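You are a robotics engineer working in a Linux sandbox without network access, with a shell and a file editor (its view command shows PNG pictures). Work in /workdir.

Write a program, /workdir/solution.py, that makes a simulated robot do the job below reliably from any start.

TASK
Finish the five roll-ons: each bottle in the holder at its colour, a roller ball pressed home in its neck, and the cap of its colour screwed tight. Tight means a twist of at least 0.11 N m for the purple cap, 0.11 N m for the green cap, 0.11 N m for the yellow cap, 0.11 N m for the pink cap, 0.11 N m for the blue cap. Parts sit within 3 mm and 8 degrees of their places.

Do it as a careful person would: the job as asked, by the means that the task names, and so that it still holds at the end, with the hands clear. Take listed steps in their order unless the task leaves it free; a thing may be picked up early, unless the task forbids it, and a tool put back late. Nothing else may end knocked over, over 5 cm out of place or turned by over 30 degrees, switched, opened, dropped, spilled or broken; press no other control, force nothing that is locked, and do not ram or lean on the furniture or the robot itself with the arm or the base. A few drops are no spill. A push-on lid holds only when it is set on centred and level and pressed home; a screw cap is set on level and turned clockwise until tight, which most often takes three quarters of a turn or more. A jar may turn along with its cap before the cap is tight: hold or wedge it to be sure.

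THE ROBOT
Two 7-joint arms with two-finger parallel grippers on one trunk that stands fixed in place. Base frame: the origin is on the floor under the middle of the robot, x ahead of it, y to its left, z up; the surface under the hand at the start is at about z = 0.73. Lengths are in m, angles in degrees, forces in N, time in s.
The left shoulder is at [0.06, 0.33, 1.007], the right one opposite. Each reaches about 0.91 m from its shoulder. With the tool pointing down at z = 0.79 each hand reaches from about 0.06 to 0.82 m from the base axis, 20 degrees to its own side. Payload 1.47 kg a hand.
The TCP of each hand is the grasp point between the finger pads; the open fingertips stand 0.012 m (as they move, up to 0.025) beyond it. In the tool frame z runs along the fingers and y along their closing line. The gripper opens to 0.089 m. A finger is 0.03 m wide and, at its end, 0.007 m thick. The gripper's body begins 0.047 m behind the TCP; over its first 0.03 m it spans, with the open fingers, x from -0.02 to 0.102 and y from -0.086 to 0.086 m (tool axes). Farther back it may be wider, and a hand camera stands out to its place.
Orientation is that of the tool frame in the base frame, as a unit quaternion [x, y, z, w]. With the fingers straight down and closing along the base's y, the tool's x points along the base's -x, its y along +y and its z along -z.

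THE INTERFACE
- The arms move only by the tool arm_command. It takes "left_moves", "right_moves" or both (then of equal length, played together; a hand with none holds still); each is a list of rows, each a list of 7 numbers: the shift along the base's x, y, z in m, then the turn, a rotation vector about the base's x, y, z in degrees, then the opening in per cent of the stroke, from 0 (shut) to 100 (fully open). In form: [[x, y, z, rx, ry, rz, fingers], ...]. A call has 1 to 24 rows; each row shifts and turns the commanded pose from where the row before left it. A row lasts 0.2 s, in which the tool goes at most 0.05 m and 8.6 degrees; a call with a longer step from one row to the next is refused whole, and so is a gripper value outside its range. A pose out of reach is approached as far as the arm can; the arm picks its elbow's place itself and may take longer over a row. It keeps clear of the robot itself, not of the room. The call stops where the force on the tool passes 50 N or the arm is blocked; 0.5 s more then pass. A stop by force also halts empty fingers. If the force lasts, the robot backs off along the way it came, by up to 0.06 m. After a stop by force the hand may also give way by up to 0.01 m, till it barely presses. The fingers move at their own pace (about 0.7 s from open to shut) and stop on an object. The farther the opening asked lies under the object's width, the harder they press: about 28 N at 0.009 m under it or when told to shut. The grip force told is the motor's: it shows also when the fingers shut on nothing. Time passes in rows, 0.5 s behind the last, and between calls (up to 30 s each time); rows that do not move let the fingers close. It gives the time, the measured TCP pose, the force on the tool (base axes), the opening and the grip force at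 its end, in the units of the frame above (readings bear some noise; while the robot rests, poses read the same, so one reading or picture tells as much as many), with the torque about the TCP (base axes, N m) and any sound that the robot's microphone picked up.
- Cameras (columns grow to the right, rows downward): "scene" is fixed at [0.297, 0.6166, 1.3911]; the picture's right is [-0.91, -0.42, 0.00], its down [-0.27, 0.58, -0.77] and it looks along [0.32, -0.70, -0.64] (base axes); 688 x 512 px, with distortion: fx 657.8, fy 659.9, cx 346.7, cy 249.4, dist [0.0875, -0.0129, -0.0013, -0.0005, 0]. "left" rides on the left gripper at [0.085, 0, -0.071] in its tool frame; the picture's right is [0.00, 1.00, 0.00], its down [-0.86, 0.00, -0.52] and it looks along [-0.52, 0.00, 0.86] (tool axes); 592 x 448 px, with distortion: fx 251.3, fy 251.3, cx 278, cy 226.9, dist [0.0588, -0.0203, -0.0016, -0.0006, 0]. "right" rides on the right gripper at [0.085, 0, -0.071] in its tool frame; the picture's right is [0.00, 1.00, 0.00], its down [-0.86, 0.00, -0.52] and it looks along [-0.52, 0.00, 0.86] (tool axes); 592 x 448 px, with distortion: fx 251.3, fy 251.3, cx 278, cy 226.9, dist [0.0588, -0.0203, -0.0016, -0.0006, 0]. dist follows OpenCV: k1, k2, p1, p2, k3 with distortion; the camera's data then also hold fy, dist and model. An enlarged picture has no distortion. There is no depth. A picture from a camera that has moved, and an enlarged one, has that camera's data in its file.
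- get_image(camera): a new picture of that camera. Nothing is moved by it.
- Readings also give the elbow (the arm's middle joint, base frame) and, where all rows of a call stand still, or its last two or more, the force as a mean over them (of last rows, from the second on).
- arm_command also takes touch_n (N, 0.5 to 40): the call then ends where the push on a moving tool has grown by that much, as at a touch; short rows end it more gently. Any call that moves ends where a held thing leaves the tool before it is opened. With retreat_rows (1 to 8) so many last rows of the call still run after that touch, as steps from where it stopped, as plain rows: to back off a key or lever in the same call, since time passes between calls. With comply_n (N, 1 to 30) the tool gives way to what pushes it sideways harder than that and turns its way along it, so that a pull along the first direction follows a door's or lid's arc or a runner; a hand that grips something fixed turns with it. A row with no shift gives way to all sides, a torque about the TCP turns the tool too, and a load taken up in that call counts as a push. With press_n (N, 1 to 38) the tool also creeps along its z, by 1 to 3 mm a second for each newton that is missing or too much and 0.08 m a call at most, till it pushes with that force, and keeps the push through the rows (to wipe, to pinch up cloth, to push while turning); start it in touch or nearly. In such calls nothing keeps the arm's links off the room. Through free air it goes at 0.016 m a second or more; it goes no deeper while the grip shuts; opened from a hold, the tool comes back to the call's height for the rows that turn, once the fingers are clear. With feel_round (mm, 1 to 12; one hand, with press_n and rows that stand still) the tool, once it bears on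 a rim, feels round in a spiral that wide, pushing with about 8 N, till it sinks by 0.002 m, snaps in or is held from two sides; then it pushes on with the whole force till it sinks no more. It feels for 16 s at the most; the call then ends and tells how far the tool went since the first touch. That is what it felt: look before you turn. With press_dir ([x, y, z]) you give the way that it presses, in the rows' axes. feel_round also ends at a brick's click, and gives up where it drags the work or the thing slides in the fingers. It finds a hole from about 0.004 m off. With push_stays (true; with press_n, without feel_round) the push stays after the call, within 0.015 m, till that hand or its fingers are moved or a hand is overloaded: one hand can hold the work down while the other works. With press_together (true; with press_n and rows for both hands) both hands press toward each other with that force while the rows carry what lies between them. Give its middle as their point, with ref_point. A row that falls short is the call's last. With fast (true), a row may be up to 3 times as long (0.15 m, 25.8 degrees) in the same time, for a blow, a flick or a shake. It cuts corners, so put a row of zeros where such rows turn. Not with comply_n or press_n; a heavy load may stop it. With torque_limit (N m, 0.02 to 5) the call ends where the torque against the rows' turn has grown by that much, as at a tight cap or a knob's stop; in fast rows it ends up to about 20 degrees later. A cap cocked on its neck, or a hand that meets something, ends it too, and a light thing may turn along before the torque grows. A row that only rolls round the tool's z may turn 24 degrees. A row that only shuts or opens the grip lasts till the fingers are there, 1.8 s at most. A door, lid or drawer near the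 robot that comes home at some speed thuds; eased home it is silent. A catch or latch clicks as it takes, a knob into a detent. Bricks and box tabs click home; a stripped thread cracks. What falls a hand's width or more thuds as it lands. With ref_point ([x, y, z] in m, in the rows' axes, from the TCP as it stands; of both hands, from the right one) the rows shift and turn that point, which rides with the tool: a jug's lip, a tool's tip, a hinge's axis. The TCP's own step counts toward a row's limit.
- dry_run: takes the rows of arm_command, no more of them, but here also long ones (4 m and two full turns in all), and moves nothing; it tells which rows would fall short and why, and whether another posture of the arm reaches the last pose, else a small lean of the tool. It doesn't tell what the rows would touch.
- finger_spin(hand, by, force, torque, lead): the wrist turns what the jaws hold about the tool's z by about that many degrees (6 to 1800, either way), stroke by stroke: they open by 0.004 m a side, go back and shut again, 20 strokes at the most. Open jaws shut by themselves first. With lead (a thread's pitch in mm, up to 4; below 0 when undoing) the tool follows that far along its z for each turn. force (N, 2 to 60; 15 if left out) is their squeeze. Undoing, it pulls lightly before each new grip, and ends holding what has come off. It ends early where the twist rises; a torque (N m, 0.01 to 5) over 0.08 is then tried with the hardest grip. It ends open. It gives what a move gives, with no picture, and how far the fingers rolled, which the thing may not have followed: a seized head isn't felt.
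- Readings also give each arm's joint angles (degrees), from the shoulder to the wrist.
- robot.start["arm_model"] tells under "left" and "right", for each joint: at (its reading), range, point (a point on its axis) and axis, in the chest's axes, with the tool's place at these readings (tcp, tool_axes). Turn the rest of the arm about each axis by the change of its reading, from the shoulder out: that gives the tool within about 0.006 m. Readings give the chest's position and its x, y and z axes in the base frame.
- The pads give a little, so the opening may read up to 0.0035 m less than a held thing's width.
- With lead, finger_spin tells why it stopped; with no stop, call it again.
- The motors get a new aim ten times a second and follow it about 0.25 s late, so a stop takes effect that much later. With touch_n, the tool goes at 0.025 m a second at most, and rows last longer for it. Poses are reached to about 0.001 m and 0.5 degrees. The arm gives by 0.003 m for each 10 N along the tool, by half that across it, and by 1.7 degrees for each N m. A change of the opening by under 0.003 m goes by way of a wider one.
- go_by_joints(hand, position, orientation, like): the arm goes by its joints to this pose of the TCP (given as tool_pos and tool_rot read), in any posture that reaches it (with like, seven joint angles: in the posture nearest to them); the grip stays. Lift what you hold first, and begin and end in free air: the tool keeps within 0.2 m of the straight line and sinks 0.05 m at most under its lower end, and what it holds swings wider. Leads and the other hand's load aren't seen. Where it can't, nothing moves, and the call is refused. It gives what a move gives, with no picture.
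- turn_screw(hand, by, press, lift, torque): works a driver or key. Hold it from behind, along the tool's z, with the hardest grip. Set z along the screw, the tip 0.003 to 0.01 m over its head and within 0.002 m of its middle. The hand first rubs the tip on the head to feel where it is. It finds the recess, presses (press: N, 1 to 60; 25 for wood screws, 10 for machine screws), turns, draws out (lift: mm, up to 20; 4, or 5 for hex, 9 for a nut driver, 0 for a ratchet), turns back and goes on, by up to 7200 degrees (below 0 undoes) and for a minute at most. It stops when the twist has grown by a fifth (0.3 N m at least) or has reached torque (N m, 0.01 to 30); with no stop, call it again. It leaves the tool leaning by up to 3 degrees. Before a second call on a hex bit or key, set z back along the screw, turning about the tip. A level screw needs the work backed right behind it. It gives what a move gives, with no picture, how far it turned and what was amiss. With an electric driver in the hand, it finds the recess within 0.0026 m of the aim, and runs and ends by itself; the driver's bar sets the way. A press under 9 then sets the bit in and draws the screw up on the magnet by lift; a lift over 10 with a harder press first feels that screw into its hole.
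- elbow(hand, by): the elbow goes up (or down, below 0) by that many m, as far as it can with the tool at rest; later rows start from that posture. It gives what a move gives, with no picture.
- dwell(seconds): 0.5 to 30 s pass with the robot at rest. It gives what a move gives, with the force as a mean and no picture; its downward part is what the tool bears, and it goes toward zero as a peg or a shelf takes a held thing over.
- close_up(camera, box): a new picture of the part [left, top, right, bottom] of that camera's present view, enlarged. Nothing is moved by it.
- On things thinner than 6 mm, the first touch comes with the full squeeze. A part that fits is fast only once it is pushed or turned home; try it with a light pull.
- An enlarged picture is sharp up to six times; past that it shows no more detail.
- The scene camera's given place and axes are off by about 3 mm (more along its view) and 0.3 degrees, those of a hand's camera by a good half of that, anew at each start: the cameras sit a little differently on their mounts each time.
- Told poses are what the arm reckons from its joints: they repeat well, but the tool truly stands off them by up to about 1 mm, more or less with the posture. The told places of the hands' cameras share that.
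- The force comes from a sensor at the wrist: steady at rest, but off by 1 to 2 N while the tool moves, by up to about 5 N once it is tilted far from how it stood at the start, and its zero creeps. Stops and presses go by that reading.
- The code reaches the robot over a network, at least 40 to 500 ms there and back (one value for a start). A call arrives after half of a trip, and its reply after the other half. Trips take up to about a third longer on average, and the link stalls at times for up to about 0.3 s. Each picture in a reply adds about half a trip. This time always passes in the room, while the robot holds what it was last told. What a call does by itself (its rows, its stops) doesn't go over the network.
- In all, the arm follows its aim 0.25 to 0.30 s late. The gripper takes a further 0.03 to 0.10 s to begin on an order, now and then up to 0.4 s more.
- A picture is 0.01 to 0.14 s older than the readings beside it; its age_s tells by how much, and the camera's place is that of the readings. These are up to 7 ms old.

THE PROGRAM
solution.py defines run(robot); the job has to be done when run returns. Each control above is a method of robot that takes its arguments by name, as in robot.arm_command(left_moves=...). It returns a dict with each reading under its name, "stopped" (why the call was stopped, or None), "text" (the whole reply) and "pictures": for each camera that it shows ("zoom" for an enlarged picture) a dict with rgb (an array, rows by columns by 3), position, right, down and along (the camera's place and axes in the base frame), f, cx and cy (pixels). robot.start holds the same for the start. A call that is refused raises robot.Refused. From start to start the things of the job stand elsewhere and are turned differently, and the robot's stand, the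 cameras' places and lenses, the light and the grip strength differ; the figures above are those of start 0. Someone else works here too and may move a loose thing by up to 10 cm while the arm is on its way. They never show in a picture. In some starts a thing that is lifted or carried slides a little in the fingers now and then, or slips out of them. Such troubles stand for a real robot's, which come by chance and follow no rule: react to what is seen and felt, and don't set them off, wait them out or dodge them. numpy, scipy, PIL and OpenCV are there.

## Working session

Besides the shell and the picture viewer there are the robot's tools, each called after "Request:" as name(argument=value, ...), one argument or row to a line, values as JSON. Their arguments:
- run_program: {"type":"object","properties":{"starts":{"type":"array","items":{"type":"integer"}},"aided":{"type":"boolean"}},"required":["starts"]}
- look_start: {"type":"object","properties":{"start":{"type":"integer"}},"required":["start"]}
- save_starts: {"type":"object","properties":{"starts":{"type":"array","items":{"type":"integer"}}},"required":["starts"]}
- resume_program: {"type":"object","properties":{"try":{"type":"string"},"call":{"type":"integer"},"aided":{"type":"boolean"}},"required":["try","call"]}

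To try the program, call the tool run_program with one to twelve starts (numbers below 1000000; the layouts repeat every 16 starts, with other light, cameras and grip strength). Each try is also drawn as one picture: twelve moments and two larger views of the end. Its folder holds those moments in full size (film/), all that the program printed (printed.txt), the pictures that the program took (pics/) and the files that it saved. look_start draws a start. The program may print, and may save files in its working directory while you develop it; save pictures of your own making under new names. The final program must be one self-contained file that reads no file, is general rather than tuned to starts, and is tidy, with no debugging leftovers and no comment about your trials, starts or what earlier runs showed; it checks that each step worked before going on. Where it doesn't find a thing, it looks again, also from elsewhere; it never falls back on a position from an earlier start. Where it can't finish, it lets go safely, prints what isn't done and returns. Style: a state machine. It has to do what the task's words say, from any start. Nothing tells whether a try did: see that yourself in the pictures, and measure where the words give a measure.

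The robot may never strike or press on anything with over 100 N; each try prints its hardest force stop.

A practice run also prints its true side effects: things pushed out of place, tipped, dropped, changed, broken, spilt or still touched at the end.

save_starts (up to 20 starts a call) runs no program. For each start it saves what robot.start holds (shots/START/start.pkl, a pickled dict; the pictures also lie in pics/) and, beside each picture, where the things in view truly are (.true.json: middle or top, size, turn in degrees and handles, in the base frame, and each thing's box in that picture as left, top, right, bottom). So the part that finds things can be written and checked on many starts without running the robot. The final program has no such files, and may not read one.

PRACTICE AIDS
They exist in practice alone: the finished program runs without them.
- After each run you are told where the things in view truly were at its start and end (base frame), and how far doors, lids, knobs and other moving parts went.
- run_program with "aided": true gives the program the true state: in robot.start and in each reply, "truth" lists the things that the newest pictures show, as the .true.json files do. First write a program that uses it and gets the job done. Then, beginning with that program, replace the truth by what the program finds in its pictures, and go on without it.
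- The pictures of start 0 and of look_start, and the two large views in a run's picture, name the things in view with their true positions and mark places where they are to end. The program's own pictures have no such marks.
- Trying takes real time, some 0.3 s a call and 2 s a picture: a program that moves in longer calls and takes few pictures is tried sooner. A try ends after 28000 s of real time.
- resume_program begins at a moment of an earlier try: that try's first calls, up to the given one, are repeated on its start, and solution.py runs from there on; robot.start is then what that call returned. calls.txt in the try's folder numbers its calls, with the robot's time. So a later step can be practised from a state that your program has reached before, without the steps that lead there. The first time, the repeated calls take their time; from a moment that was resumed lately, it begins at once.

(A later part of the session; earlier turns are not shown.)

```bash
cd /workdir; ls dev runs; wc -l dev/*.py; cat dev/s1_shapes.py dev/s2_view.py
```

```text
dev:
build.sh
data.py
s1_shapes.py
s2_view.py
s3_fit.py
s4_find.py
s5_plan.py
s6_arm.py
sol.py

runs:
002_start10
003_start0
004_start0
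005_start0
006_start0
007_start0
008_start0
008_start1
008_start10
008_start11
008_start4
008_start6
   40 dev/data.py
  204 dev/s1_shapes.py
  128 dev/s2_view.py
  147 dev/s3_fit.py
  171 dev/s4_find.py
  184 dev/s5_plan.py
  106 dev/s6_arm.py
  940 dev/sol.py
 1920 total
"""Finishes five roll-ons: bottles into the holder, roller balls pressed home, caps screwed tight.

The hand cameras find everything by fitting known shapes to the outlines in their pictures.
A state machine (class Job) then works through the parts: it looks at each one again just
before taking it, looks at it in the fingers before setting it down, and checks the result.
Lengths are in m, angles in degrees, forces in N; places are in the robot's base frame.
"""
import itertools
from dataclasses import dataclass
from functools import cache, cached_property

import cv2
import numpy as np
from scipy import ndimage
from scipy.spatial.transform import Rotation

# ---------------------------------------------------------------------------- shapes

TABLE = 0.73
UP = np.array([0.0, 0.0, 1.0])
HANDS = ("left", "right")
SIDE = {"left": 1, "right": -1}
COLOURS = ("purple", "green", "yellow", "pink", "blue")

HOLDER_SIZE = (0.304, 0.0795, 0.032)
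POCKET_PITCH = 0.058
POCKET_FLOOR = 0.012
PATCH_SIZE = (0.036, 0.015)  # the colour mark beside each pocket
PATCH_Y = -0.028
RACK_SIZE = (0.218, 0.043, 0.016)
RACK_PITCH = 0.042

LENGTH = {"bottle": 0.072, "ball": 0.026, "cap": 0.035}
WIDTH = {"bottle": 0.030, "ball": 0.015, "cap": 0.026}  # where the fingers hold it
BALL_STEM = 0.009
LABEL = ((-0.0124, 0.0124), (0.0198, 0.0522))  # on each of a bottle's sides


def turn(axis, degrees):
    c, s = np.cos(np.radians(degrees)), np.sin(np.radians(degrees))
    return np.array({"y": [[c, 0, s], [0, 1, 0], [-s, 0, c]], "z": [[c, -s, 0], [s, c, 0], [0, 0, 1]]}[axis])


def wrap(degrees, period=360):
    return (degrees + period / 2) % period - period / 2


def heading(vector):
    return float(np.degrees(np.arctan2(vector[1], vector[0])))


def gap(a, b):
    """Distance between two places as seen from above."""
    return float(np.hypot(a[0] - b[0], a[1] - b[1]))


def ramp(value, zero, one):
    return np.clip((value - zero) / (one - zero), 0, 1)


def box(xs, ys, zs):
    return np.array(list(itertools.product(xs, ys, zs)), float)


def block(size):
    return box((-size[0] / 2, size[0] / 2), (-size[1] / 2, size[1] / 2), (0, size[2]))


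def lathe(*profile, corner=0.0, count=32):
    """Corners of a solid of (radius, height) rings; with a corner, of rounded squares."""
    angle = (np.arange(count) + 0.5) * 2 * np.pi / count
    round_ = np.c_[np.cos(angle), np.sin(angle)]
    return np.vstack([np.c_[r * round_ + corner * np.sign(round_), np.full(count, z)]
                      for r, z in profile])


# Each shape is a list of convex pieces, with its origin under the middle of its base.
SHAPES = {
    "bottle": [lathe((0.0022, 0), (0.0032, 0.001), (0.0032, 0.0552), (0.0022, 0.0562), corner=0.0117),
               lathe((0.0103, 0.0562), (0.0103, 0.068), (0.009, 0.072))],
    "ball": [lathe((0.0052, 0), (0.0062, 0.0012), (0.0062, 0.0092)),
             lathe((0.0088, 0.0092), (0.0088, 0.0102)),
             lathe((0.00755, 0.0102), (0.00755, 0.0202), (0.0035, 0.0245), (0.0015, 0.0258))],
    "cap": [lathe((0.01295, 0), (0.01295, 0.033), (0.0118, 0.035))],
    "holder": [block(HOLDER_SIZE)],
    "rack": [block(RACK_SIZE)],
}


class Thing:
    """A shape at a pose. Its own z runs from its base to its top.

    The holder's colour is the list of its marks, in the order of its pockets.
    """

    def __init__(self, kind, colour, p, R=np.eye(3), sunk=0.0):
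        self.kind, self.colour = kind, colour
        self.p, self.R = np.array(p, float), R
        self.sunk = sunk  # how much of its length is hidden in a hole
        self.score = 0.0  # how well its outline matched the pictures, 0 to 1

    def __str__(self):
        return f"{self.colour or 'roller'} {self.kind}"

    def at(self, p, R=None):
        return Thing(self.kind, self.colour, p, self.R if R is None else R, self.sunk)

    def world(self, local):
        return np.asarray(local) @ self.R.T + self.p

    def local(self, points):
        return (np.asarray(points) - self.p) @ self.R

    @property
    def pieces(self):
        return [self.world(piece) for piece in SHAPES[self.kind]]

    @property
    def middle(self):
        return self.world([0, 0, LENGTH.get(self.kind, 0) / 2])

    @property
    def axis(self):
        return self.R[:, 2]

    @property
    def yaw(self):
        return heading(self.axis if self.lying else self.R[:, 1]) - (0 if self.lying else 90)

    @property
    def upright(self):
        return self.axis[2] > 0.9

    @property
    def lying(self):
        return abs(self.axis[2]) < 0.5


def standing(kind, colour, xy, floor, yaw=0.0, sunk=0.0):
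    return Thing(kind, colour, [xy[0], xy[1], floor], turn("z", yaw), sunk)


def resting(kind, colour, xy, floor, yaw, pitch):
    """A part with its middle over xy, pitched from upright toward yaw, touching the floor."""
    thing = Thing(kind, colour, np.zeros(3), turn("z", yaw) @ turn("y", pitch))
    thing.p = np.r_[np.asarray(xy[:2]) - thing.middle[:2], floor - np.vstack(thing.pieces)[:, 2].min()]
    return thing


def pocket(holder, colour):
    """The middle of the floor of this colour's pocket."""
    return holder.world([(holder.colour.index(colour) - 2) * POCKET_PITCH, 0, POCKET_FLOOR])


def patch(index):
    """The corners of a pocket's colour mark, in the holder's own frame."""
    return block((*PATCH_SIZE, 0))[::2] + [(index - 2) * POCKET_PITCH, PATCH_Y, HOLDER_SIZE[2]]


# The hand, in the tool frame.
STROKE = 0.0888
CAMERA_AT = np.array([0.085, 0.0, -0.0705])
CAMERA_AXES = np.array([[0, 1, 0], [-0.856, 0, -0.517], [-0.517, 0, 0.856]])


def fingertip(opening):
    """How far the fingertips stand beyond the TCP: the fingers swing on links."""
    return float(np.interp(opening, (0, 0.015, 0.025, 0.04, 0.053, 0.0708, STROKE),
                           (0.0245, 0.0251, 0.0252, 0.024, 0.0224, 0.0186, 0.0124)))


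def pad(half, corner, ys, tip):
    """A finger's end: a plate with two rounded corners."""
    angle = np.radians(np.arange(0, 91, 22.5))
    rim = [(half, tip - 0.04), *zip(half - corner * (1 - np.cos(angle)), tip - corner * (1 - np.sin(angle)))]
    return np.vstack([box((-x, x), ys, (z,)) for x, z in rim])


def finger_pieces(opening):
    y, tip = opening / 2, fingertip(opening)
    link_y = np.interp(opening, (0, 0.018, 0.04, STROKE), (0.052, 0.060, 0.070, 0.086))
    link_z = np.interp(opening, (0, 0.018, 0.04, STROKE), (-0.040, -0.043, -0.049, -0.069))
    finger = [pad(0.016, 0.0042, (y, y + 0.007), tip),
              box((-0.008, 0.008), (y + 0.007, y + 0.014), (tip - 0.045, tip - 0.008)),
              box((-0.014, 0.014), (y, y + 0.018), (tip - 0.05, tip - 0.034)),
              np.vstack([box((-0.011, 0.011), (y + 0.004, y + 0.02), (tip - 0.04,)),
                         box((-0.011, 0.011), (link_y,), (link_z, link_z - 0.012)),
                         box((-0.011, 0.011), (0.012,), (-0.055,))])]
    return finger + [piece * (1, -1, 1) for piece in finger]


# Rubber and metal of the wide open fingers' ends, as they stand out in the hand camera's picture.
SHAPES["pads"] = [piece * (1, side, 1) for side in (1, -1) for piece in (
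    pad(0.0146, 0.0028, (0.0445, 0.0465), 0.0110), pad(0.016, 0.0042, (0.0465, 0.0514), 0.0124))]

BODY_PIECES = [
    np.vstack([box((-0.021, 0.027), (-0.051, 0.051), (-0.05,)),
               box((-0.037, 0.037), (-0.051, 0.051), (-0.155,))]),
    box((-0.056, -0.032), (-0.017, 0.017), (-0.122, -0.08)),
    np.vstack([box((0.094,), (-0.014, 0.014), (-0.064,)), box((0.108,), (-0.014, 0.014), (-0.087,)),
               box((0.072,), (-0.014, 0.014), (-0.077,)), box((0.035,), (-0.014, 0.014), (-0.125,)),
               box((0.087,), (-0.014, 0.014), (-0.102,))]),
    box((-0.04, 0.04), (-0.04, 0.04), (-0.155, -0.25)),
]


# ---------------------------------------------------------------------------- pictures

# Hues as (log red/green, log blue/green), taken relative to the table's colour.
HUES = {"purple": (0.47, 1.0), "green": (-0.85, -0.6), "yellow": (0.07, -1.2),
        "pink": (0.43, 0.41), "blue": (-0.52, 0.88)}


class View:
    """A picture without distortion, with its camera's pose and maps of what each pixel shows."""

    def __init__(self, picture, origin, table_rgb):
        self.origin = origin
        self.axes = np.array([picture[name] for name in ("right", "down", "along")], float)
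        self.focal = np.array([picture["f"], picture.get("fy", picture["f"])], float)
        self.centre = np.array([picture["cx"], picture["cy"]], float)
        self.rgb = np.asarray(picture["rgb"], np.float32)
        self.clear = np.ones(self.rgb.shape[:2], np.float32)  # 0 where the hand is in the way
        if "dist" in picture:
            matrix = np.eye(3)
            matrix[[0, 1], [0, 1]], matrix[:2, 2] = self.focal, self.centre
            self.rgb, self.clear = (cv2.undistort(image, matrix, np.array(picture["dist"], float))
                                    for image in (self.rgb, self.clear))
            self.clear = np.floor(self.clear + 1e-3)
        self.table_rgb = table_rgb
        self.maps = {}

    def depth(self, points):
        return (points - self.origin) @ self.axes[2]

    def project(self, points):
        seen = (points - self.origin) @ self.axes.T
        return seen[..., :2] / np.maximum(seen[..., 2:], 0.005) * self.focal + self.centre

    def scale(self, point):
        """Pixels to the metre at that point."""
        return self.focal[0] / max(self.depth(point), 0.02)

    @staticmethod
    def read(image, pixels):
        flat = np.asarray(pixels, np.float32).reshape(-1, 2)
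        rows = np.pad(flat, ((0, -len(flat) % 1024), (0, 0))).reshape(-1, 1024, 2)
        if not len(flat):
            return np.zeros(pixels.shape[:-1] + image.shape[2:], np.float32)
        values = cv2.remap(image, rows, None, cv2.INTER_LINEAR).reshape(-1, *image.shape[2:])
        return values[:len(flat)].reshape(pixels.shape[:-1] + image.shape[2:])

    def shows(self, point):
        return self.read(self.clear, self.project(np.asarray(point))) > 0.9

    def cover(self, pieces, margin=0):
        """Mask of the pixels that these convex pieces cover."""
        mask = np.zeros(self.clear.shape, np.uint8)
        for piece in pieces:
            if self.depth(piece).max() > 0.01:
                corners = np.clip(self.project(piece), -8000, 8000).round().astype(np.int32)
                cv2.fillConvexPoly(mask, cv2.convexHull(corners), 1)
        if margin > 0:
            mask = cv2.distanceTransform(1 - mask, cv2.DIST_L2, 3) <= margin
        return mask > 0

    def hide(self, pieces, margin):
        self.clear = self.clear * ~self.cover(pieces, margin)

    @cached_property
    def tones(self):
        """Per pixel: log red/green, log blue/green and log brightness, relative to the table.

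        The table's hue is taken from nearby, as sunlight and lamps tint it unevenly.
        """
        logs = np.log((cv2.GaussianBlur(self.rgb, (0, 0), 0.8) + 3) / (self.table_rgb + 3))
        logs = logs.astype(np.float32)
        red, blue, light = logs[..., 0] - logs[..., 1], logs[..., 2] - logs[..., 1], logs.mean(2)
        bare = (self.bare_table(red, blue, light) * self.clear).astype(np.float32)
        small = cv2.resize(np.dstack([red * bare, blue * bare, bare]), None, fx=1 / 8, fy=1 / 8,
                           interpolation=cv2.INTER_AREA)
        small = cv2.GaussianBlur(small, (0, 0), self.focal[0] / 120)
        tint = cv2.resize(small[..., :2] / (small[..., 2:] + 0.02), red.shape[::-1])
        return red - tint[..., 0], blue - tint[..., 1], light

    @staticmethod
    def bare_table(red, blue, light):
        pale, warm = 0.83 * blue - 0.55 * red, 0.83 * red + 0.55 * blue
        return (ramp(pale, 0.10, 0.06) * ramp(pale, -0.17, -0.11) * ramp(abs(warm), 0.08, 0.045)
                * ramp(light, -1.4, -1.1))

    @cached_property
    def contrast(self):
        """The picture with its hues stressed, for finding edges to a part of a pixel."""
        red, green, blue = cv2.split(cv2.GaussianBlur(self.rgb / self.table_rgb, (0, 0), 1.0))
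        return np.dstack([2 * (red - green), 2 * (blue - green), green]).astype(np.float32)

    def map(self, name):
        """How much each pixel looks like a colour, a kind of thing or the bare table, 0 to 1."""
        if name not in self.maps:
            self.maps[name] = self.classify(name).astype(np.float32)
        return self.maps[name]

    def classify(self, name):
        red, blue, light = self.tones
        pale, warm = 0.83 * blue - 0.55 * red, 0.83 * red + 0.55 * blue
        if name in HUES:
            hue = np.array(HUES[name]) / np.dot(HUES[name], HUES[name])
            along, across = red * hue[0] + blue * hue[1], blue * hue[0] - red * hue[1]
            like = ramp(along, 0.3, 0.6) * ramp(abs(across) / np.maximum(along, 0.3), 0.36, 0.2)
            rosy = ramp(red - 0.68 * blue, -0.03, 0.03)
            return like * {"pink": rosy, "purple": 1 - rosy}.get(name, 1)
        if name == "colour":
            return np.max([self.map(colour) for colour in COLOURS], axis=0)
        if name == "white":
            return ramp(pale, 0.02, 0.12) * ramp(abs(warm), 0.14, 0.07) * ramp(light, -1.3, -0.9)
        if name == "table":
            return self.bare_table(red, blue, light)
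        if name == "brown":
            return ramp(warm, 0.025, 0.08) * ramp(light, 0.3, 0.0) * (1 - self.map("colour"))
        if name == "black":
            return ramp(light - 3 * np.clip(pale, 0, 0.15), -0.75, -1.1)
        if name == "glass":
            return np.maximum(self.map("brown") * ramp(light, -0.4, -0.8), ramp(light, -1.1, -1.5))
        return np.maximum(self.map("glass"), self.map(name.split()[0]))  # "<colour> bottle"


def table_colour(views):
    """The colour of the table, which fills most of the survey pictures."""
    spots = box(np.linspace(0.32, 0.76, 23), np.linspace(-0.4, 0.4, 41), (TABLE,))
    return np.median(np.vstack([view.read(view.rgb, view.project(spots[view.shows(spots)]))
                                for view in views]), axis=0)
```

```bash
cd /workdir; cat dev/s3_fit.py dev/s4_find.py
```

```text
# ---------------------------------------------------------------------------- fitting shapes

def outline(pieces, thing, view, count):
    """Points on the outline of these pieces: in the base frame, and their normals in the picture."""
    hulls = []
    for piece in map(thing.world, pieces):
        pixels = view.project(piece)
        order = cv2.convexHull(pixels.astype(np.float32), returnPoints=False).ravel()
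        side = np.roll(pixels[order], -1, axis=0) - pixels[order]
        length = np.hypot(*side.T) + 1e-9
        hulls.append((piece[order], pixels[order], length, side[:, ::-1] * (1, -1) / length[:, None]))
    spacing = max(hull[2].sum() for hull in hulls) / count
    points, normals = [], []
    for hull in hulls:
        corners, _, length, normal = hull
        ends = np.cumsum(length)
        along = np.arange(min(spacing, ends[-1]) / 2, ends[-1], spacing)
        index = np.searchsorted(ends, along)
        share = ((along - ends[index]) / length[index] + 1)[:, None]
        spots = corners[index] * (1 - share) + np.roll(corners, -1, axis=0)[index] * share
        pixels, outside = view.project(spots), np.ones(len(spots), bool)
        for other in hulls:
            if other is not hull:
                outside &= (pixels @ other[3].T - (other[1] * other[3]).sum(1)).max(1) > 0
        points.append(spots[outside])
        normals.append(normal[index][outside])
    return np.vstack(points), np.vstack(normals)


def features(thing, view):
    """What outlines the thing shows in this view: (pieces, the map they stand out in, samples)."""
    if thing.kind == "holder":
        return [(SHAPES["holder"], "white", 100)] + [
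            ([patch(index)], colour, 30) for index, colour in enumerate(thing.colour)]
    if thing.kind == "pads":
        return [(SHAPES["pads"][:2], "black", 150), (SHAPES["pads"][2:], "black", 150)]
    pieces = [np.maximum(piece, (-1, -1, thing.sunk)) for piece in SHAPES[thing.kind]]
    if thing.kind != "bottle":
        return [(pieces, {"ball": "white", "rack": "brown"}.get(thing.kind, thing.colour), 70)]
    found = [(pieces, thing.colour + " bottle", 80)]
    eye = thing.local(view.origin) - (0, 0, np.mean(LABEL[1]))
    for quarter in range(4):
        face = turn("z", 90 * quarter)
        if eye @ face[:, 0] - WIDTH["bottle"] / 2 > 0.25 * np.linalg.norm(eye):
            found.append(([box((WIDTH["bottle"] / 2,), *LABEL) @ face.T], thing.colour, 30))
    return found


def trace(thing, view, reach):
    """Yields each visible outline, with pixels along lines across it out to reach either side."""
    if view.depth(thing.middle) < 0.03:
        return
    for pieces, name, count in features(thing, view):
        points, normals = outline(pieces, thing, view, count)
        step = np.maximum(reach * view.focal[0] / np.maximum(view.depth(points), 0.03), 3) / 8
        lines = (view.project(points)[:, None]
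                 + normals[:, None] * (step[:, None] * np.arange(-10, 11))[..., None])
        seen = view.read(view.clear, lines[:, (6, 10, 14)]).min(1) > 0.9
        if seen.any():
            yield name, points[seen], normals[seen], step[seen], lines[seen], seen.mean()


def find_edges(view, name, lines, sharp):
    """Where along each line the edge lies, in steps from its middle, and how sure that is."""
    likeness, clear = view.read(view.map(name), lines), view.read(view.clear, lines)
    drop = (likeness[:, :-4] + likeness[:, 1:-3] - likeness[:, 3:-1] - likeness[:, 4:]) / 2
    drop = np.maximum(drop, 0) * np.minimum(clear[:, :-4], clear[:, 4:])
    sure, offsets = drop.max(1), np.arange(-8, 9)
    if sharp:
        colours = view.read(view.contrast, lines)
        sure = ramp(likeness[:, :7].mean(1) - likeness[:, -7:].mean(1), 0.05, 0.5) * clear.min(1)
        drop = np.linalg.norm(colours[:, 3:-1] - colours[:, 1:-3], axis=2)
    peak = (drop * np.exp(-offsets ** 2 / 128)).argmax(1)
    top = np.take_along_axis(drop, peak[:, None], 1)
    crest = np.maximum(drop - 0.6 * top, 0) * (abs(np.arange(17) - peak[:, None]) <= 4)
    return (crest @ offsets) / (crest.sum(1) + 1e-9), sure


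def slide(direction, spread):
    return np.r_[direction, 0, 0, 0] * spread


def pivot(axis, spread):
    return np.r_[0, 0, 0, axis] * np.radians(spread)


def fit(thing, views, freedoms, reaches, sharp=False):
    """Moves the thing within its freedoms till its outlines lie on the edges in the pictures.

    A freedom is a slide or a pivot, as long as the thing may plausibly be off that way.
    """
    freedoms = np.array(freedoms)
    amounts = np.zeros(len(freedoms))
    for reach in reaches:
        rows, misses, weights = [], [], []
        for view in views:
            for name, points, normals, step, lines, _ in trace(thing, view, reach):
                offset, sure = find_edges(view, name, lines, sharp)
                moves = freedoms[:, None, :3] + np.cross(freedoms[:, None, 3:], points - thing.middle)
                pixels = (view.project(points + 1e-3 * moves) - lines[:, 10]) * 1e3
                rows.append((pixels * normals).sum(2).T / step[:, None])
                misses.append(offset)
                weights.append(sure)
        if not rows:
            break
        rows, misses, weights = np.vstack(rows), np.concatenate(misses), np.concatenate(weights)
        change = np.zeros(len(freedoms))
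        for tolerance in (8, 4, 2.5, 2):
            trusted = rows.T * (weights / (1 + ((misses - rows @ change) / tolerance) ** 2) ** 2 / 16)
            change = np.linalg.solve(trusted @ rows + np.eye(len(freedoms)), trusted @ misses - amounts)
        amounts += change
        twist = change @ freedoms
        spin = Rotation.from_rotvec(twist[3:]).as_matrix()
        thing = thing.at(thing.middle + twist[:3] + spin @ (thing.p - thing.middle), spin @ thing.R)
    thing.score = match(thing, views)
    return thing


def match(thing, views, reach=0.002):
    """How well the thing's outlines agree with the pictures, 0 to 1."""
    total = count = 0.0
    for view in views:
        for name, _, _, _, lines, _ in trace(thing, view, reach):
            likeness = view.read(view.map(name), lines[:, (3, 5, 15, 17)])
            total += (likeness[:, :2].mean(1) - likeness[:, 2:].mean(1)).sum()
            count += len(lines)
    return total / max(count, 40)


def on_floor(thing):
    """The freedoms of a thing that rests on a level surface."""
    level = [slide((1, 0, 0), 0.02), slide((0, 1, 0), 0.02)]
    round_ = thing.kind in ("ball", "cap") and not thing.lying
    return level if round_ else level + [pivot(UP, 30)]


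def camera_error(view, p, R):
    """How far the hand camera sits from its nominal place, told by the open fingers in a picture."""
    pads = Thing("pads", None, p, R)
    view.hide([pads.world(box((-0.015,), (-0.2, 0.2), (-0.06, -0.012)))], 0)
    freedoms = [slide(axis, 0.003) for axis in R.T]
    guesses = [fit(pads.at(p + R @ (shift, 0, -shift)), [view], freedoms, (0.005, 0.003, 0.002, 0.0015))
               for shift in (-0.003, 0, 0.003)]
    pads = fit(max(guesses, key=lambda guess: guess.score), [view], freedoms, (0.001, 0.001), sharp=True)
    return (p - pads.p) @ R, pads.score


# ---------------------------------------------------------------------------- finding things

CELL = 0.002
GRID_X, GRID_Y = np.arange(0.2, 1.0, CELL), np.arange(-0.6, 0.66, CELL)
GRID = np.dstack(np.meshgrid(GRID_X, GRID_Y, indexing="ij"))
NEAR_EDGE = 0.26  # nothing is looked for closer to the robot than this
BOARD_SLOPE = 2.0
LYING_PITCH = {"bottle": 90, "ball": 97, "cap": 90}
GOOD_MATCH = {"bottle": 0.33, "ball": 0.45, "cap": 0.5, "holder": 0.3, "rack": 0.3}


def cell(points):
    index = np.round((np.asarray(points)[..., :2] - (GRID_X[0], GRID_Y[0])) / CELL).astype(int)
    return np.clip(index[..., 0], 0, len(GRID_X) - 1), np.clip(index[..., 1], 0, len(GRID_Y) - 1)


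def heights(things):
    """For each cell of the grid, the height of the table or of the highest of these things."""
    result = np.full(GRID.shape[:2], TABLE, np.float32)
    for piece in sorted((p for thing in things for p in thing.pieces), key=lambda p: p[:, 2].max()):
        corners = ((piece[:, 1::-1] - (GRID_Y[0], GRID_X[0])) / CELL * 16).round().astype(np.int32)
        cv2.fillConvexPoly(result, cv2.convexHull(corners), float(piece[:, 2].max()), shift=4)
    return result


def votes(views, name, level):
    """For each cell, how much the pictures agree that it holds this class at that height."""
    points = np.dstack([GRID, np.broadcast_to(level, GRID.shape[:2])]).astype(np.float32)
    total, weight = np.zeros(GRID.shape[:2], np.float32), 1e-3
    for view in views:
        pixels = view.project(points)
        seen = view.read(view.clear, pixels) / np.maximum(view.depth(points), 0.05)
        total, weight = total + seen * view.read(view.map(name), pixels), weight + seen
    return (total / weight).astype(np.float32)


def blur(image, radius):
    return cv2.GaussianBlur(image, (0, 0), radius / CELL)


def peaks(image, count, least):
    found = np.argwhere((image >= cv2.dilate(image, np.ones((11, 11)))) & (image > least))
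    found = found[np.argsort(-image[tuple(found.T)])][:count]
    return [GRID[i, j] for i, j in found]


def best_placement(terms):
    """The place and yaw at which a pattern of (map, offset) terms sums highest."""
    best = (-np.inf, None, None)
    for yaw in range(0, 360, 3):
        total = 0
        for image, offset in terms:
            steps = np.round(turn("z", yaw)[:2, :2] @ offset / (2 * CELL)).astype(int)
            total = total + np.roll(image[::2, ::2], -steps, (0, 1))
        if total.max() > best[0]:
            best = (total.max(), GRID[::2, ::2][np.unravel_index(total.argmax(), total.shape)], yaw)
    return best[1:]


def find_holder(views):
    top = TABLE + HOLDER_SIZE[2]
    marks, body = blur(votes(views, "colour", top), 0.004), blur(votes(views, "white", top), 0.004)
    along = (np.arange(5) - 2) * POCKET_PITCH
    xy, yaw = best_placement([(marks, (x, PATCH_Y)) for x in along]
                             + [(0.5 * body, (x, -PATCH_Y)) for x in along]
                             + [(-0.5 * body, (x, y)) for x in along[::2] for y in (-0.05, 0.05)])
    holder = standing("holder", None, xy, TABLE, yaw)
    spots = cell(holder.world([patch(index).mean(0) for index in range(5)]))
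    reading = np.array([blur(votes(views, colour, top), 0.004)[spots] for colour in COLOURS])
    order = max(itertools.permutations(range(5)), key=lambda order: reading[order, range(5)].sum())
    holder.colour = [COLOURS[index] for index in order]
    holder = fit(holder, views, on_floor(holder), (0.01, 0.006, 0.004))
    return holder if holder.score > GOOD_MATCH["holder"] else None


def find_rack(views):
    wood = blur(votes(views, "brown", TABLE + RACK_SIZE[2]), 0.004)
    along = (np.arange(6) - 2.5) * 0.04
    xy, yaw = best_placement([(wood, (x, y)) for x in along for y in (-0.01, 0.01)]
                             + [(-wood, (x, y)) for x in along for y in (-0.033, 0.033)]
                             + [(-2 * wood, (x, 0)) for x in (-0.122, 0.122)])
    rack = standing("rack", None, xy, TABLE, yaw)
    rack = fit(rack, views, on_floor(rack), (0.01, 0.006, 0.004))
    return rack if rack.score > GOOD_MATCH["rack"] else None


def likely_places(kind, colour, views, floor):
    """A map that is high where such a part may be, whichever way up."""
    if kind == "ball":
        white = votes(views, "white", floor + 0.009)
        return blur(white, 0.004) - 1.5 * blur(white, 0.014)
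    if kind == "cap":
        return blur(votes(views, colour, floor + 0.013), 0.006)
    label = blur(votes(views, colour, floor + 0.015) + votes(views, colour, floor + 0.025), 0.005)
    glass = blur(votes(views, "glass", floor + 0.008) + votes(views, "glass", floor + 0.05), 0.008)
    return np.sqrt(label * glass * blur(votes(views, colour + " bottle", floor + 0.015), 0.008)) / 2


def settle(kind, colour, xy, views, floor, rack):
    """The pose, standing or lying, in which such a part near xy best explains the pictures."""
    level = float(floor[cell(xy)])
    views = [view for view in views if view.shows(np.r_[xy, level + 0.01])]
    views = sorted(views, key=lambda view: -view.scale(np.r_[xy, level]))[:4]
    sunk = 0.0
    if kind == "ball" and rack is not None:
        holes = rack.world(box((np.arange(5) - 2) * RACK_PITCH, (0,), (0,)))
        sunk = BALL_STEM * (min(gap(hole, xy) for hole in holes) < 0.009)

    def best(guesses):
        return max((fit(guess, views, on_floor(guess), (0.008, 0.005, 0.003)) for guess in guesses),
                   key=lambda thing: thing.score)

    yaws = (0, 30, 60) if kind == "bottle" else (0,)
    thing = best(standing(kind, colour, xy, level - sunk, yaw, sunk) for yaw in yaws)
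    lying = best(resting(kind, colour, xy, level, yaw, LYING_PITCH[kind]) for yaw in range(0, 360, 45))
    return lying if lying.score > thing.score + 0.02 else thing


def strangers(views, things):
    """Heights of whatever else stands about: the space that no picture shows to be empty."""
    empty = []
    for view in views:
        known = view.cover([piece for thing in things for piece in thing.pieces], 4)
        bare = (cv2.blur(view.map("table"), (3, 3)) > 0.6) | known
        bare = cv2.morphologyEx(bare.astype(np.uint8), cv2.MORPH_OPEN, np.ones((7, 7)))
        _, labels, stats, _ = cv2.connectedComponentsWithStats(bare, connectivity=4)
        empty.append((bare * (stats[labels, cv2.CC_STAT_AREA] > 600) * view.clear).astype(np.float32))
    coarse = GRID[::2, ::2]
    result, solid = np.full(coarse.shape[:2], TABLE, np.float32), coarse[..., 0] > NEAR_EDGE
    for z in TABLE + np.arange(0.004, 0.27, 0.008):
        points = np.c_[coarse[solid], np.full(solid.sum(), z)]
        seen = np.max([view.read(image, view.project(points)) for view, image in zip(views, empty)], axis=0)
        solid[solid] = seen < 0.9
        result[solid] = z + 0.004
    result = cv2.resize(result, GRID.shape[1::-1], interpolation=cv2.INTER_NEAREST)

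    # The instruction boards at the back lean away, which pictures from the front cannot show.
    tall = ((result > TABLE + 0.1) & (GRID[..., 0] > 0.7)).astype(np.uint8)
    board = np.maximum.accumulate(cv2.morphologyEx(tall, cv2.MORPH_OPEN, np.ones((9, 41))), axis=0)
    board = cv2.dilate(board, np.ones((5, 5))) > 0
    slope = TABLE + 0.01 + BOARD_SLOPE * CELL * np.cumsum(board, axis=0)
    return np.where(board, np.minimum(slope, TABLE + 0.27), result).astype(np.float32)


def shiny_top(ball, view):
    """Whether a close picture shows the mirroring steel ball on this white part."""
    centre = ball.world((0, 0, 0.022))
    spots = centre + box(*[np.linspace(-0.003, 0.003, 9)] * 2, (0,)) @ view.axes
    light = view.read(view.tones[2], view.project(spots))
    return ball.lying or np.ptp(np.percentile(light, (5, 95))) > 0.3


def find_parts(views, wanted, holder, rack, seated, not_balls):
    """Looks for the wanted (kind, colour) parts all over the table."""
    floor = heights([thing for thing in (holder, rack) if thing])
    taken = cv2.dilate((heights(seated) > TABLE).astype(np.uint8), np.ones((7, 7))) > 0
    zone = (GRID[..., 0] > NEAR_EDGE) & (GRID[..., 0] < 0.93) & ~taken
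    parts = []
    for kind, colour in dict.fromkeys(wanted):
        count = wanted.count((kind, colour))
        spots = peaks(likely_places(kind, colour, views, floor) * zone, 2 * count + 2, 0.1)
        guesses = [settle(kind, colour, xy, views, floor, rack) for xy in spots]
        for guess in sorted(guesses, key=lambda guess: -guess.score):
            others = [part.middle for part in parts if part.kind == kind]
            others += not_balls if kind == "ball" else []
            if count and guess.score > GOOD_MATCH[kind] and all(gap(guess.middle, p) > 0.012 for p in others):
                parts.append(guess)
                count -= 1
    return parts
```

```bash
cd /workdir; cat dev/s5_plan.py dev/s6_arm.py; cat dev/build.sh
```

```text
# ---------------------------------------------------------------------------- planning

UPPER_ARM, FOREARM, WRIST_BACK, WRIST_OFFSET = 0.2977, 0.3511, 0.2468, 0.076
SHOULDER = {hand: np.array([0.06, 0.33 * SIDE[hand], 1.007]) for hand in HANDS}
CRUISE = TABLE + 0.122  # the fingers and their load travel above this, clear of every part
TILTS = (0, 8, 16, 24, 31, 37)


@dataclass
class Pose:
    """A pose of the tool with its closing line level.

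    At yaw 0 the hand camera faces ahead; the tilt leans the fingers toward the camera's side.
    """
    p: np.ndarray
    yaw: float
    tilt: float

    @cached_property
    def R(self):
        return turn("z", self.yaw) @ turn("y", -self.tilt) @ np.diag([1.0, -1.0, -1.0])

    def shifted(self, shift):
        return Pose(self.p + shift, self.yaw, self.tilt)

    def world(self, local):
        return local @ self.R.T + self.p

    def take(self, thing):
        """The thing in the tool frame."""
        return thing.at((thing.p - self.p) @ self.R, self.R.T @ thing.R)

    def hold(self, held):
        """The held thing in the base frame."""
        return held.at(self.world(held.p), self.R @ held.R)

    def cruising(self, opening, held=None):
        """This pose at the height for travelling."""
        points = np.vstack(finger_pieces(opening) + BODY_PIECES + (held.pieces if held else []))
        return self.shifted(UP * (CRUISE - self.world(points)[:, 2].min()))

    def unwound(self, hand):
        """This pose with the yaw that the wrist reaches without winding up."""
        ahead = heading(self.p - WRIST_BACK * self.R[:, 2] - SHOULDER[hand])
        return Pose(self.p, ahead + wrap(self.yaw - ahead), self.tilt)


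def pinching(point, yaw, tilt, width):
    """The pose whose fingertips, shut to that width, end at that point."""
    pose = Pose(np.asarray(point, float), yaw, tilt)
    return pose.shifted(-pose.R[:, 2] * fingertip(width))


def strain(hand, pose):
    """A cost for how awkward the pose is for the arm; infinite where it is out of reach."""
    along = pose.R[:, 2]
    wrist = pose.p - WRIST_BACK * along - SHOULDER[hand]
    twist = abs(wrap(pose.yaw - heading(wrist)))
    aside = wrist - (wrist @ along) * along
    wrist = wrist - WRIST_OFFSET * aside / np.linalg.norm(aside)
    span = np.linalg.norm(wrist)
    if not 0.2 < span < 0.638 or twist > 125:
        return np.inf
    droop = np.degrees(np.arccos((FOREARM ** 2 + span ** 2 - UPPER_ARM ** 2) / (2 * FOREARM * span))
                       - np.arcsin(wrist[2] / span))
    forearm, side, above = (turn("z", heading(wrist)) @ turn("y", droop)).T
    bend = np.degrees(np.arccos(along @ forearm))
    swivel = abs(heading((-along @ above, along @ side)))
    if bend < 14 or swivel > 110:
        return np.inf
    return (3 * ramp(span, 0.605, 0.638) ** 2 + 2 * ramp(bend, 30, 14) ** 2
            + (twist / 110) ** 2 + (swivel / 90) ** 2)


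def scatter(pieces, spacing):
    """Points all through these convex pieces."""
    share = np.linspace(0, 1, 17)[:, None, None, None]
    points = np.vstack([(piece[:, None] * share + piece * (1 - share)).reshape(-1, 3) for piece in pieces])
    points = points[np.unique(np.round(points / spacing), axis=0, return_index=True)[1]]
    return np.vstack([points, *pieces])


@cache
def hand_points(*openings):
    """Points of the hand at these openings, and the room that each one is to be given."""
    fingers = [finger_pieces(opening) for opening in openings]
    ends = scatter([pieces[index] for pieces in fingers for index in (0, 1, 4, 5)], 0.005)
    links = scatter([pieces[index] for pieces in fingers for index in (2, 3, 6, 7)], 0.008)
    body = scatter(BODY_PIECES, 0.014)
    margins = np.repeat((0.0005, 0.003, 0.008), (len(ends), len(links), len(body)))
    return np.vstack([ends, links, body]), margins


class Room:
    """The free room over the table: at each level, the distance to whatever is higher."""
    LEVELS = TABLE + np.r_[np.arange(0, 0.12, 0.002), np.arange(0.12, 0.29, 0.01)]

    def __init__(self, height):
        self.height = height
        self.millimetres = np.array([
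            np.minimum(cv2.distanceTransform((height < level + 2e-4).astype(np.uint8), cv2.DIST_L2, 5)
                       * CELL * 1000, 255).astype(np.uint8) for level in self.LEVELS])

    def clearance(self, pose, *openings):
        points, margins = hand_points(*openings)
        points = pose.world(points)
        level = np.searchsorted(self.LEVELS, points[:, 2] - margins) - 1
        if level.min() < 0:
            return -1.0
        return float((self.millimetres[(level, *cell(points))] / 1000 - CELL / 2 - margins).min())

    def cost(self, hand, pose, width, opening, held=None):
        """How hard it is to come straight down to this pose and to shut or open the fingers there."""
        awkward = strain(hand, pose)
        if np.isfinite(awkward):
            awkward = max(awkward, strain(hand, pose.cruising(opening, held)))
        clearance = self.clearance(pose, width, opening) if np.isfinite(awkward) else -1
        return awkward + 4 * ramp(clearance, 0.012, 0) ** 2 if clearance > 0 else np.inf

    def free_spots(self):
        """Places on the table in front of the robot, the roomiest first."""
        middle = (abs(GRID[..., 0] - 0.5) < 0.14) & (abs(GRID[..., 1]) < 0.32)
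        room = np.minimum(self.millimetres[0] / 1000, 0.14) * middle
        spots = []
        while len(spots) < 8 and room.max() > 0.035:
            spots.append(GRID[np.unravel_index(room.argmax(), room.shape)])
            room[np.hypot(*np.moveaxis(GRID - spots[-1], 2, 0)) < 0.07] = 0
        return spots


def finger_dip(tilt):
    """How far a tilted finger's corner hangs below the middle of its end."""
    return 0.0118 * abs(np.sin(np.radians(tilt))) - 0.0042 * (1 - np.cos(np.radians(tilt)))


# How far along a part, from its base, the fingertips end when it stands and when it is to be stood up.
GRIP_AT = {"bottle": 0.037, "ball": 0.0118, "cap": 0.014}
RIGHTING_AT = {"bottle": 0.034, "ball": 0.0145, "cap": 0.016}
RIGHTING_TILT = {"bottle": 50, "ball": 59, "cap": 52}


def upright_grips(part):
    yaws = part.yaw + np.arange(0, 360, 90) if part.kind == "bottle" else np.arange(0, 360, 15)
    for yaw, tilt in itertools.product(yaws, TILTS):
        height = max(GRIP_AT[part.kind] + 0.003 * np.tan(np.radians(tilt)),
                     part.sunk + finger_dip(tilt) + 0.002)
        if height < GRIP_AT[part.kind] + 0.005:
            yield pinching(part.world((0, 0, height)), yaw, tilt, WIDTH[part.kind])


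def lying_grip(part, along, yaw, tilt):
    """The pose whose fingers' ends cross the lying part's axis that far from its base."""
    floor = np.vstack(part.pieces)[:, 2].min()
    point = part.world((0, 0, along))
    rise = max(floor + finger_dip(tilt) + 0.002, point[2] - 0.007) - point[2]
    ahead = rise / np.tan(np.radians(tilt)) if abs(tilt) > 40 else 0
    return pinching(point + turn("z", yaw) @ (ahead, 0, rise), yaw, tilt, WIDTH[part.kind])


def moving_grips(part):
    """Grips that carry a lying part as it lies."""
    middle = 0.4 * LENGTH[part.kind] if part.kind == "bottle" else LENGTH[part.kind] / 2
    return [lying_grip(part, middle + shift, part.yaw + half, tilt)
            for shift in (0, -0.006, 0.006) for half in (0, 180) for tilt in (0, 12, -12, 24, -24)]


def righting_grip(part):
    """The slanting grip from which a lying part can be stood up."""
    return lying_grip(part, RIGHTING_AT[part.kind], part.yaw + 180, RIGHTING_TILT[part.kind])


def standing_tilt(held):
    """The tool's tilt at which the held part stands upright."""
    return float(np.degrees(np.arctan2(held.axis[0], -held.axis[2])))


def placing(held, place, yaw, tilt):
    """The pose that has the held part's lowest point level with the place, and the part over it."""
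    pose = Pose(np.zeros(3), yaw, tilt)
    part = pose.hold(held)
    return pose.shifted(place - np.r_[(part.middle if part.lying else part.p)[:2],
                                      np.vstack(part.pieces)[:, 2].min() if part.lying else part.p[2]])


# ---------------------------------------------------------------------------- the arms

class Arm:
    """One arm with its gripper and its camera. Moves start from the measured pose."""

    def __init__(self, robot, hand):
        self.robot, self.hand = robot, hand
        self.lens = robot.start["pictures"][hand]
        self.camera_at = CAMERA_AT
        self.table_rgb = None
        self.read(robot.start)
        self.opening = self.width

    def read(self, reply):
        def reading(name):
            return reply[f"{self.hand}_{name}"]

        p = np.array(reading("tool_pos"), float)
        self.R = Rotation.from_quat(reading("tool_rot")).as_matrix()
        wound = heading(p - SHOULDER[self.hand]) + SIDE[self.hand] * reading("joint angles")[6]
        yaw = wound + wrap(heading(self.R[:, 1]) + 90 - wound)
        along = self.R[:, 2] @ turn("z", yaw)
        self.pose = Pose(p, yaw, heading((-along[2], along[0])))
        self.width, self.force = reading("grip_width"), np.array(reading("force"), float)
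        self.stopped, self.text = reply["stopped"], reply["text"]
        return self.stopped

    def row(self, shift=(0, 0, 0), spin=(0, 0, 0)):
        return [*map(float, shift), *map(float, spin), float(min(100 * self.opening / STROKE, 100))]

    def rows(self, poses, step, turn_step=8.2):
        rows, start, R = [], self.pose, self.R
        for end in poses:
            yaw, tilt = end.yaw - start.yaw, end.tilt - start.tilt
            count = int(max(np.linalg.norm(end.p - start.p) / step, np.hypot(yaw, tilt) / turn_step) + 1)
            for share in np.arange(1, count + 1) / count:
                following = Pose(end.p, start.yaw + yaw * share, start.tilt + tilt * share).R
                spin = np.degrees(Rotation.from_matrix(following @ R.T).as_rotvec())
                spin *= min(1, 1.04 * turn_step / max(np.linalg.norm(spin), 1e-9))
                rows.append(self.row((end.p - start.p) / count, spin))
                R = Rotation.from_rotvec(spin, degrees=True).as_matrix() @ R
            start = end
        return rows

    def play(self, rows, **options):
        """Runs the rows; gives the reason if they were stopped."""
        for first in range(0, len(rows), 24):
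            moves = {f"{self.hand}_moves": rows[first:first + 24]}
            if self.read(self.robot.arm_command(**moves, **options)):
                break
        return self.stopped

    def move(self, *poses, step=0.04, **options):
        return self.play(self.rows(poses, step), **options)

    def reaches(self, *poses):
        rows = self.rows(poses, 0.2, 40)
        try:
            return "short" not in self.robot.dry_run(**{f"{self.hand}_moves": rows[:24]})["text"]
        except self.robot.Refused:
            return False

    def adjust(self, pose, within=0.0004):
        """Creeps to a nearby pose till the readings agree with it."""
        for _ in range(4):
            if np.linalg.norm(self.pose.p - pose.p) < within and abs(self.pose.yaw - pose.yaw) < 0.6:
                break
            if self.play(self.rows([pose], 0.01) + [self.row()] * 2):
                break
        return self.stopped

    def lower(self, depth, touch, step=0.005):
        """Goes straight down by that much at the most; gives the reason if it stopped sooner."""
        count = int(np.clip(depth / step + 1, 1, 24))
        return self.play([self.row(-UP * depth / count)] * count, touch_n=touch)

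    def grip(self, opening):
        self.opening = opening
        return self.play([self.row()] * 2)

    def rest(self):
        self.read(self.robot.dwell(seconds=0.5))

    def view(self, picture):
        R = np.array([picture[name] for name in ("right", "down", "along")]).T @ CAMERA_AXES
        return View(picture, self.pose.p + R @ self.camera_at, self.table_rgb)

    def hide_hand(self, view, held=None):
        pieces = finger_pieces(self.width) + BODY_PIECES[:1] + (held.pieces if held else [])
        view.hide([piece @ self.R.T + self.pose.p for piece in pieces], view.focal[0] * 0.015)
        return view

    def look(self):
        return self.view(self.robot.get_image(camera=self.hand)["pictures"][self.hand])

    def zoom(self, point, radius):
        """An enlarged picture that shows that far around the point."""
        seen = CAMERA_AXES @ ((point - self.pose.p) @ self.R - self.camera_at)
        size = np.array(self.lens["rgb"].shape[1::-1])
        half = np.clip(self.lens["f"] * radius / max(seen[2], 0.05), 38, size[1] / 2 - 2) * size / size[1]
        middle = self.lens["f"] * seen[:2] / max(seen[2], 0.05) + (self.lens["cx"], self.lens["cy"])
        middle = np.clip(middle, half, size - half)
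        corners = [int(value) for value in (*(middle - half), *(middle + half))]
        return self.view(self.robot.close_up(camera=self.hand, box=corners)["pictures"]["zoom"])
#!/bin/bash
cd /workdir/dev && cat s[0-9]_*.py > sol.py
```

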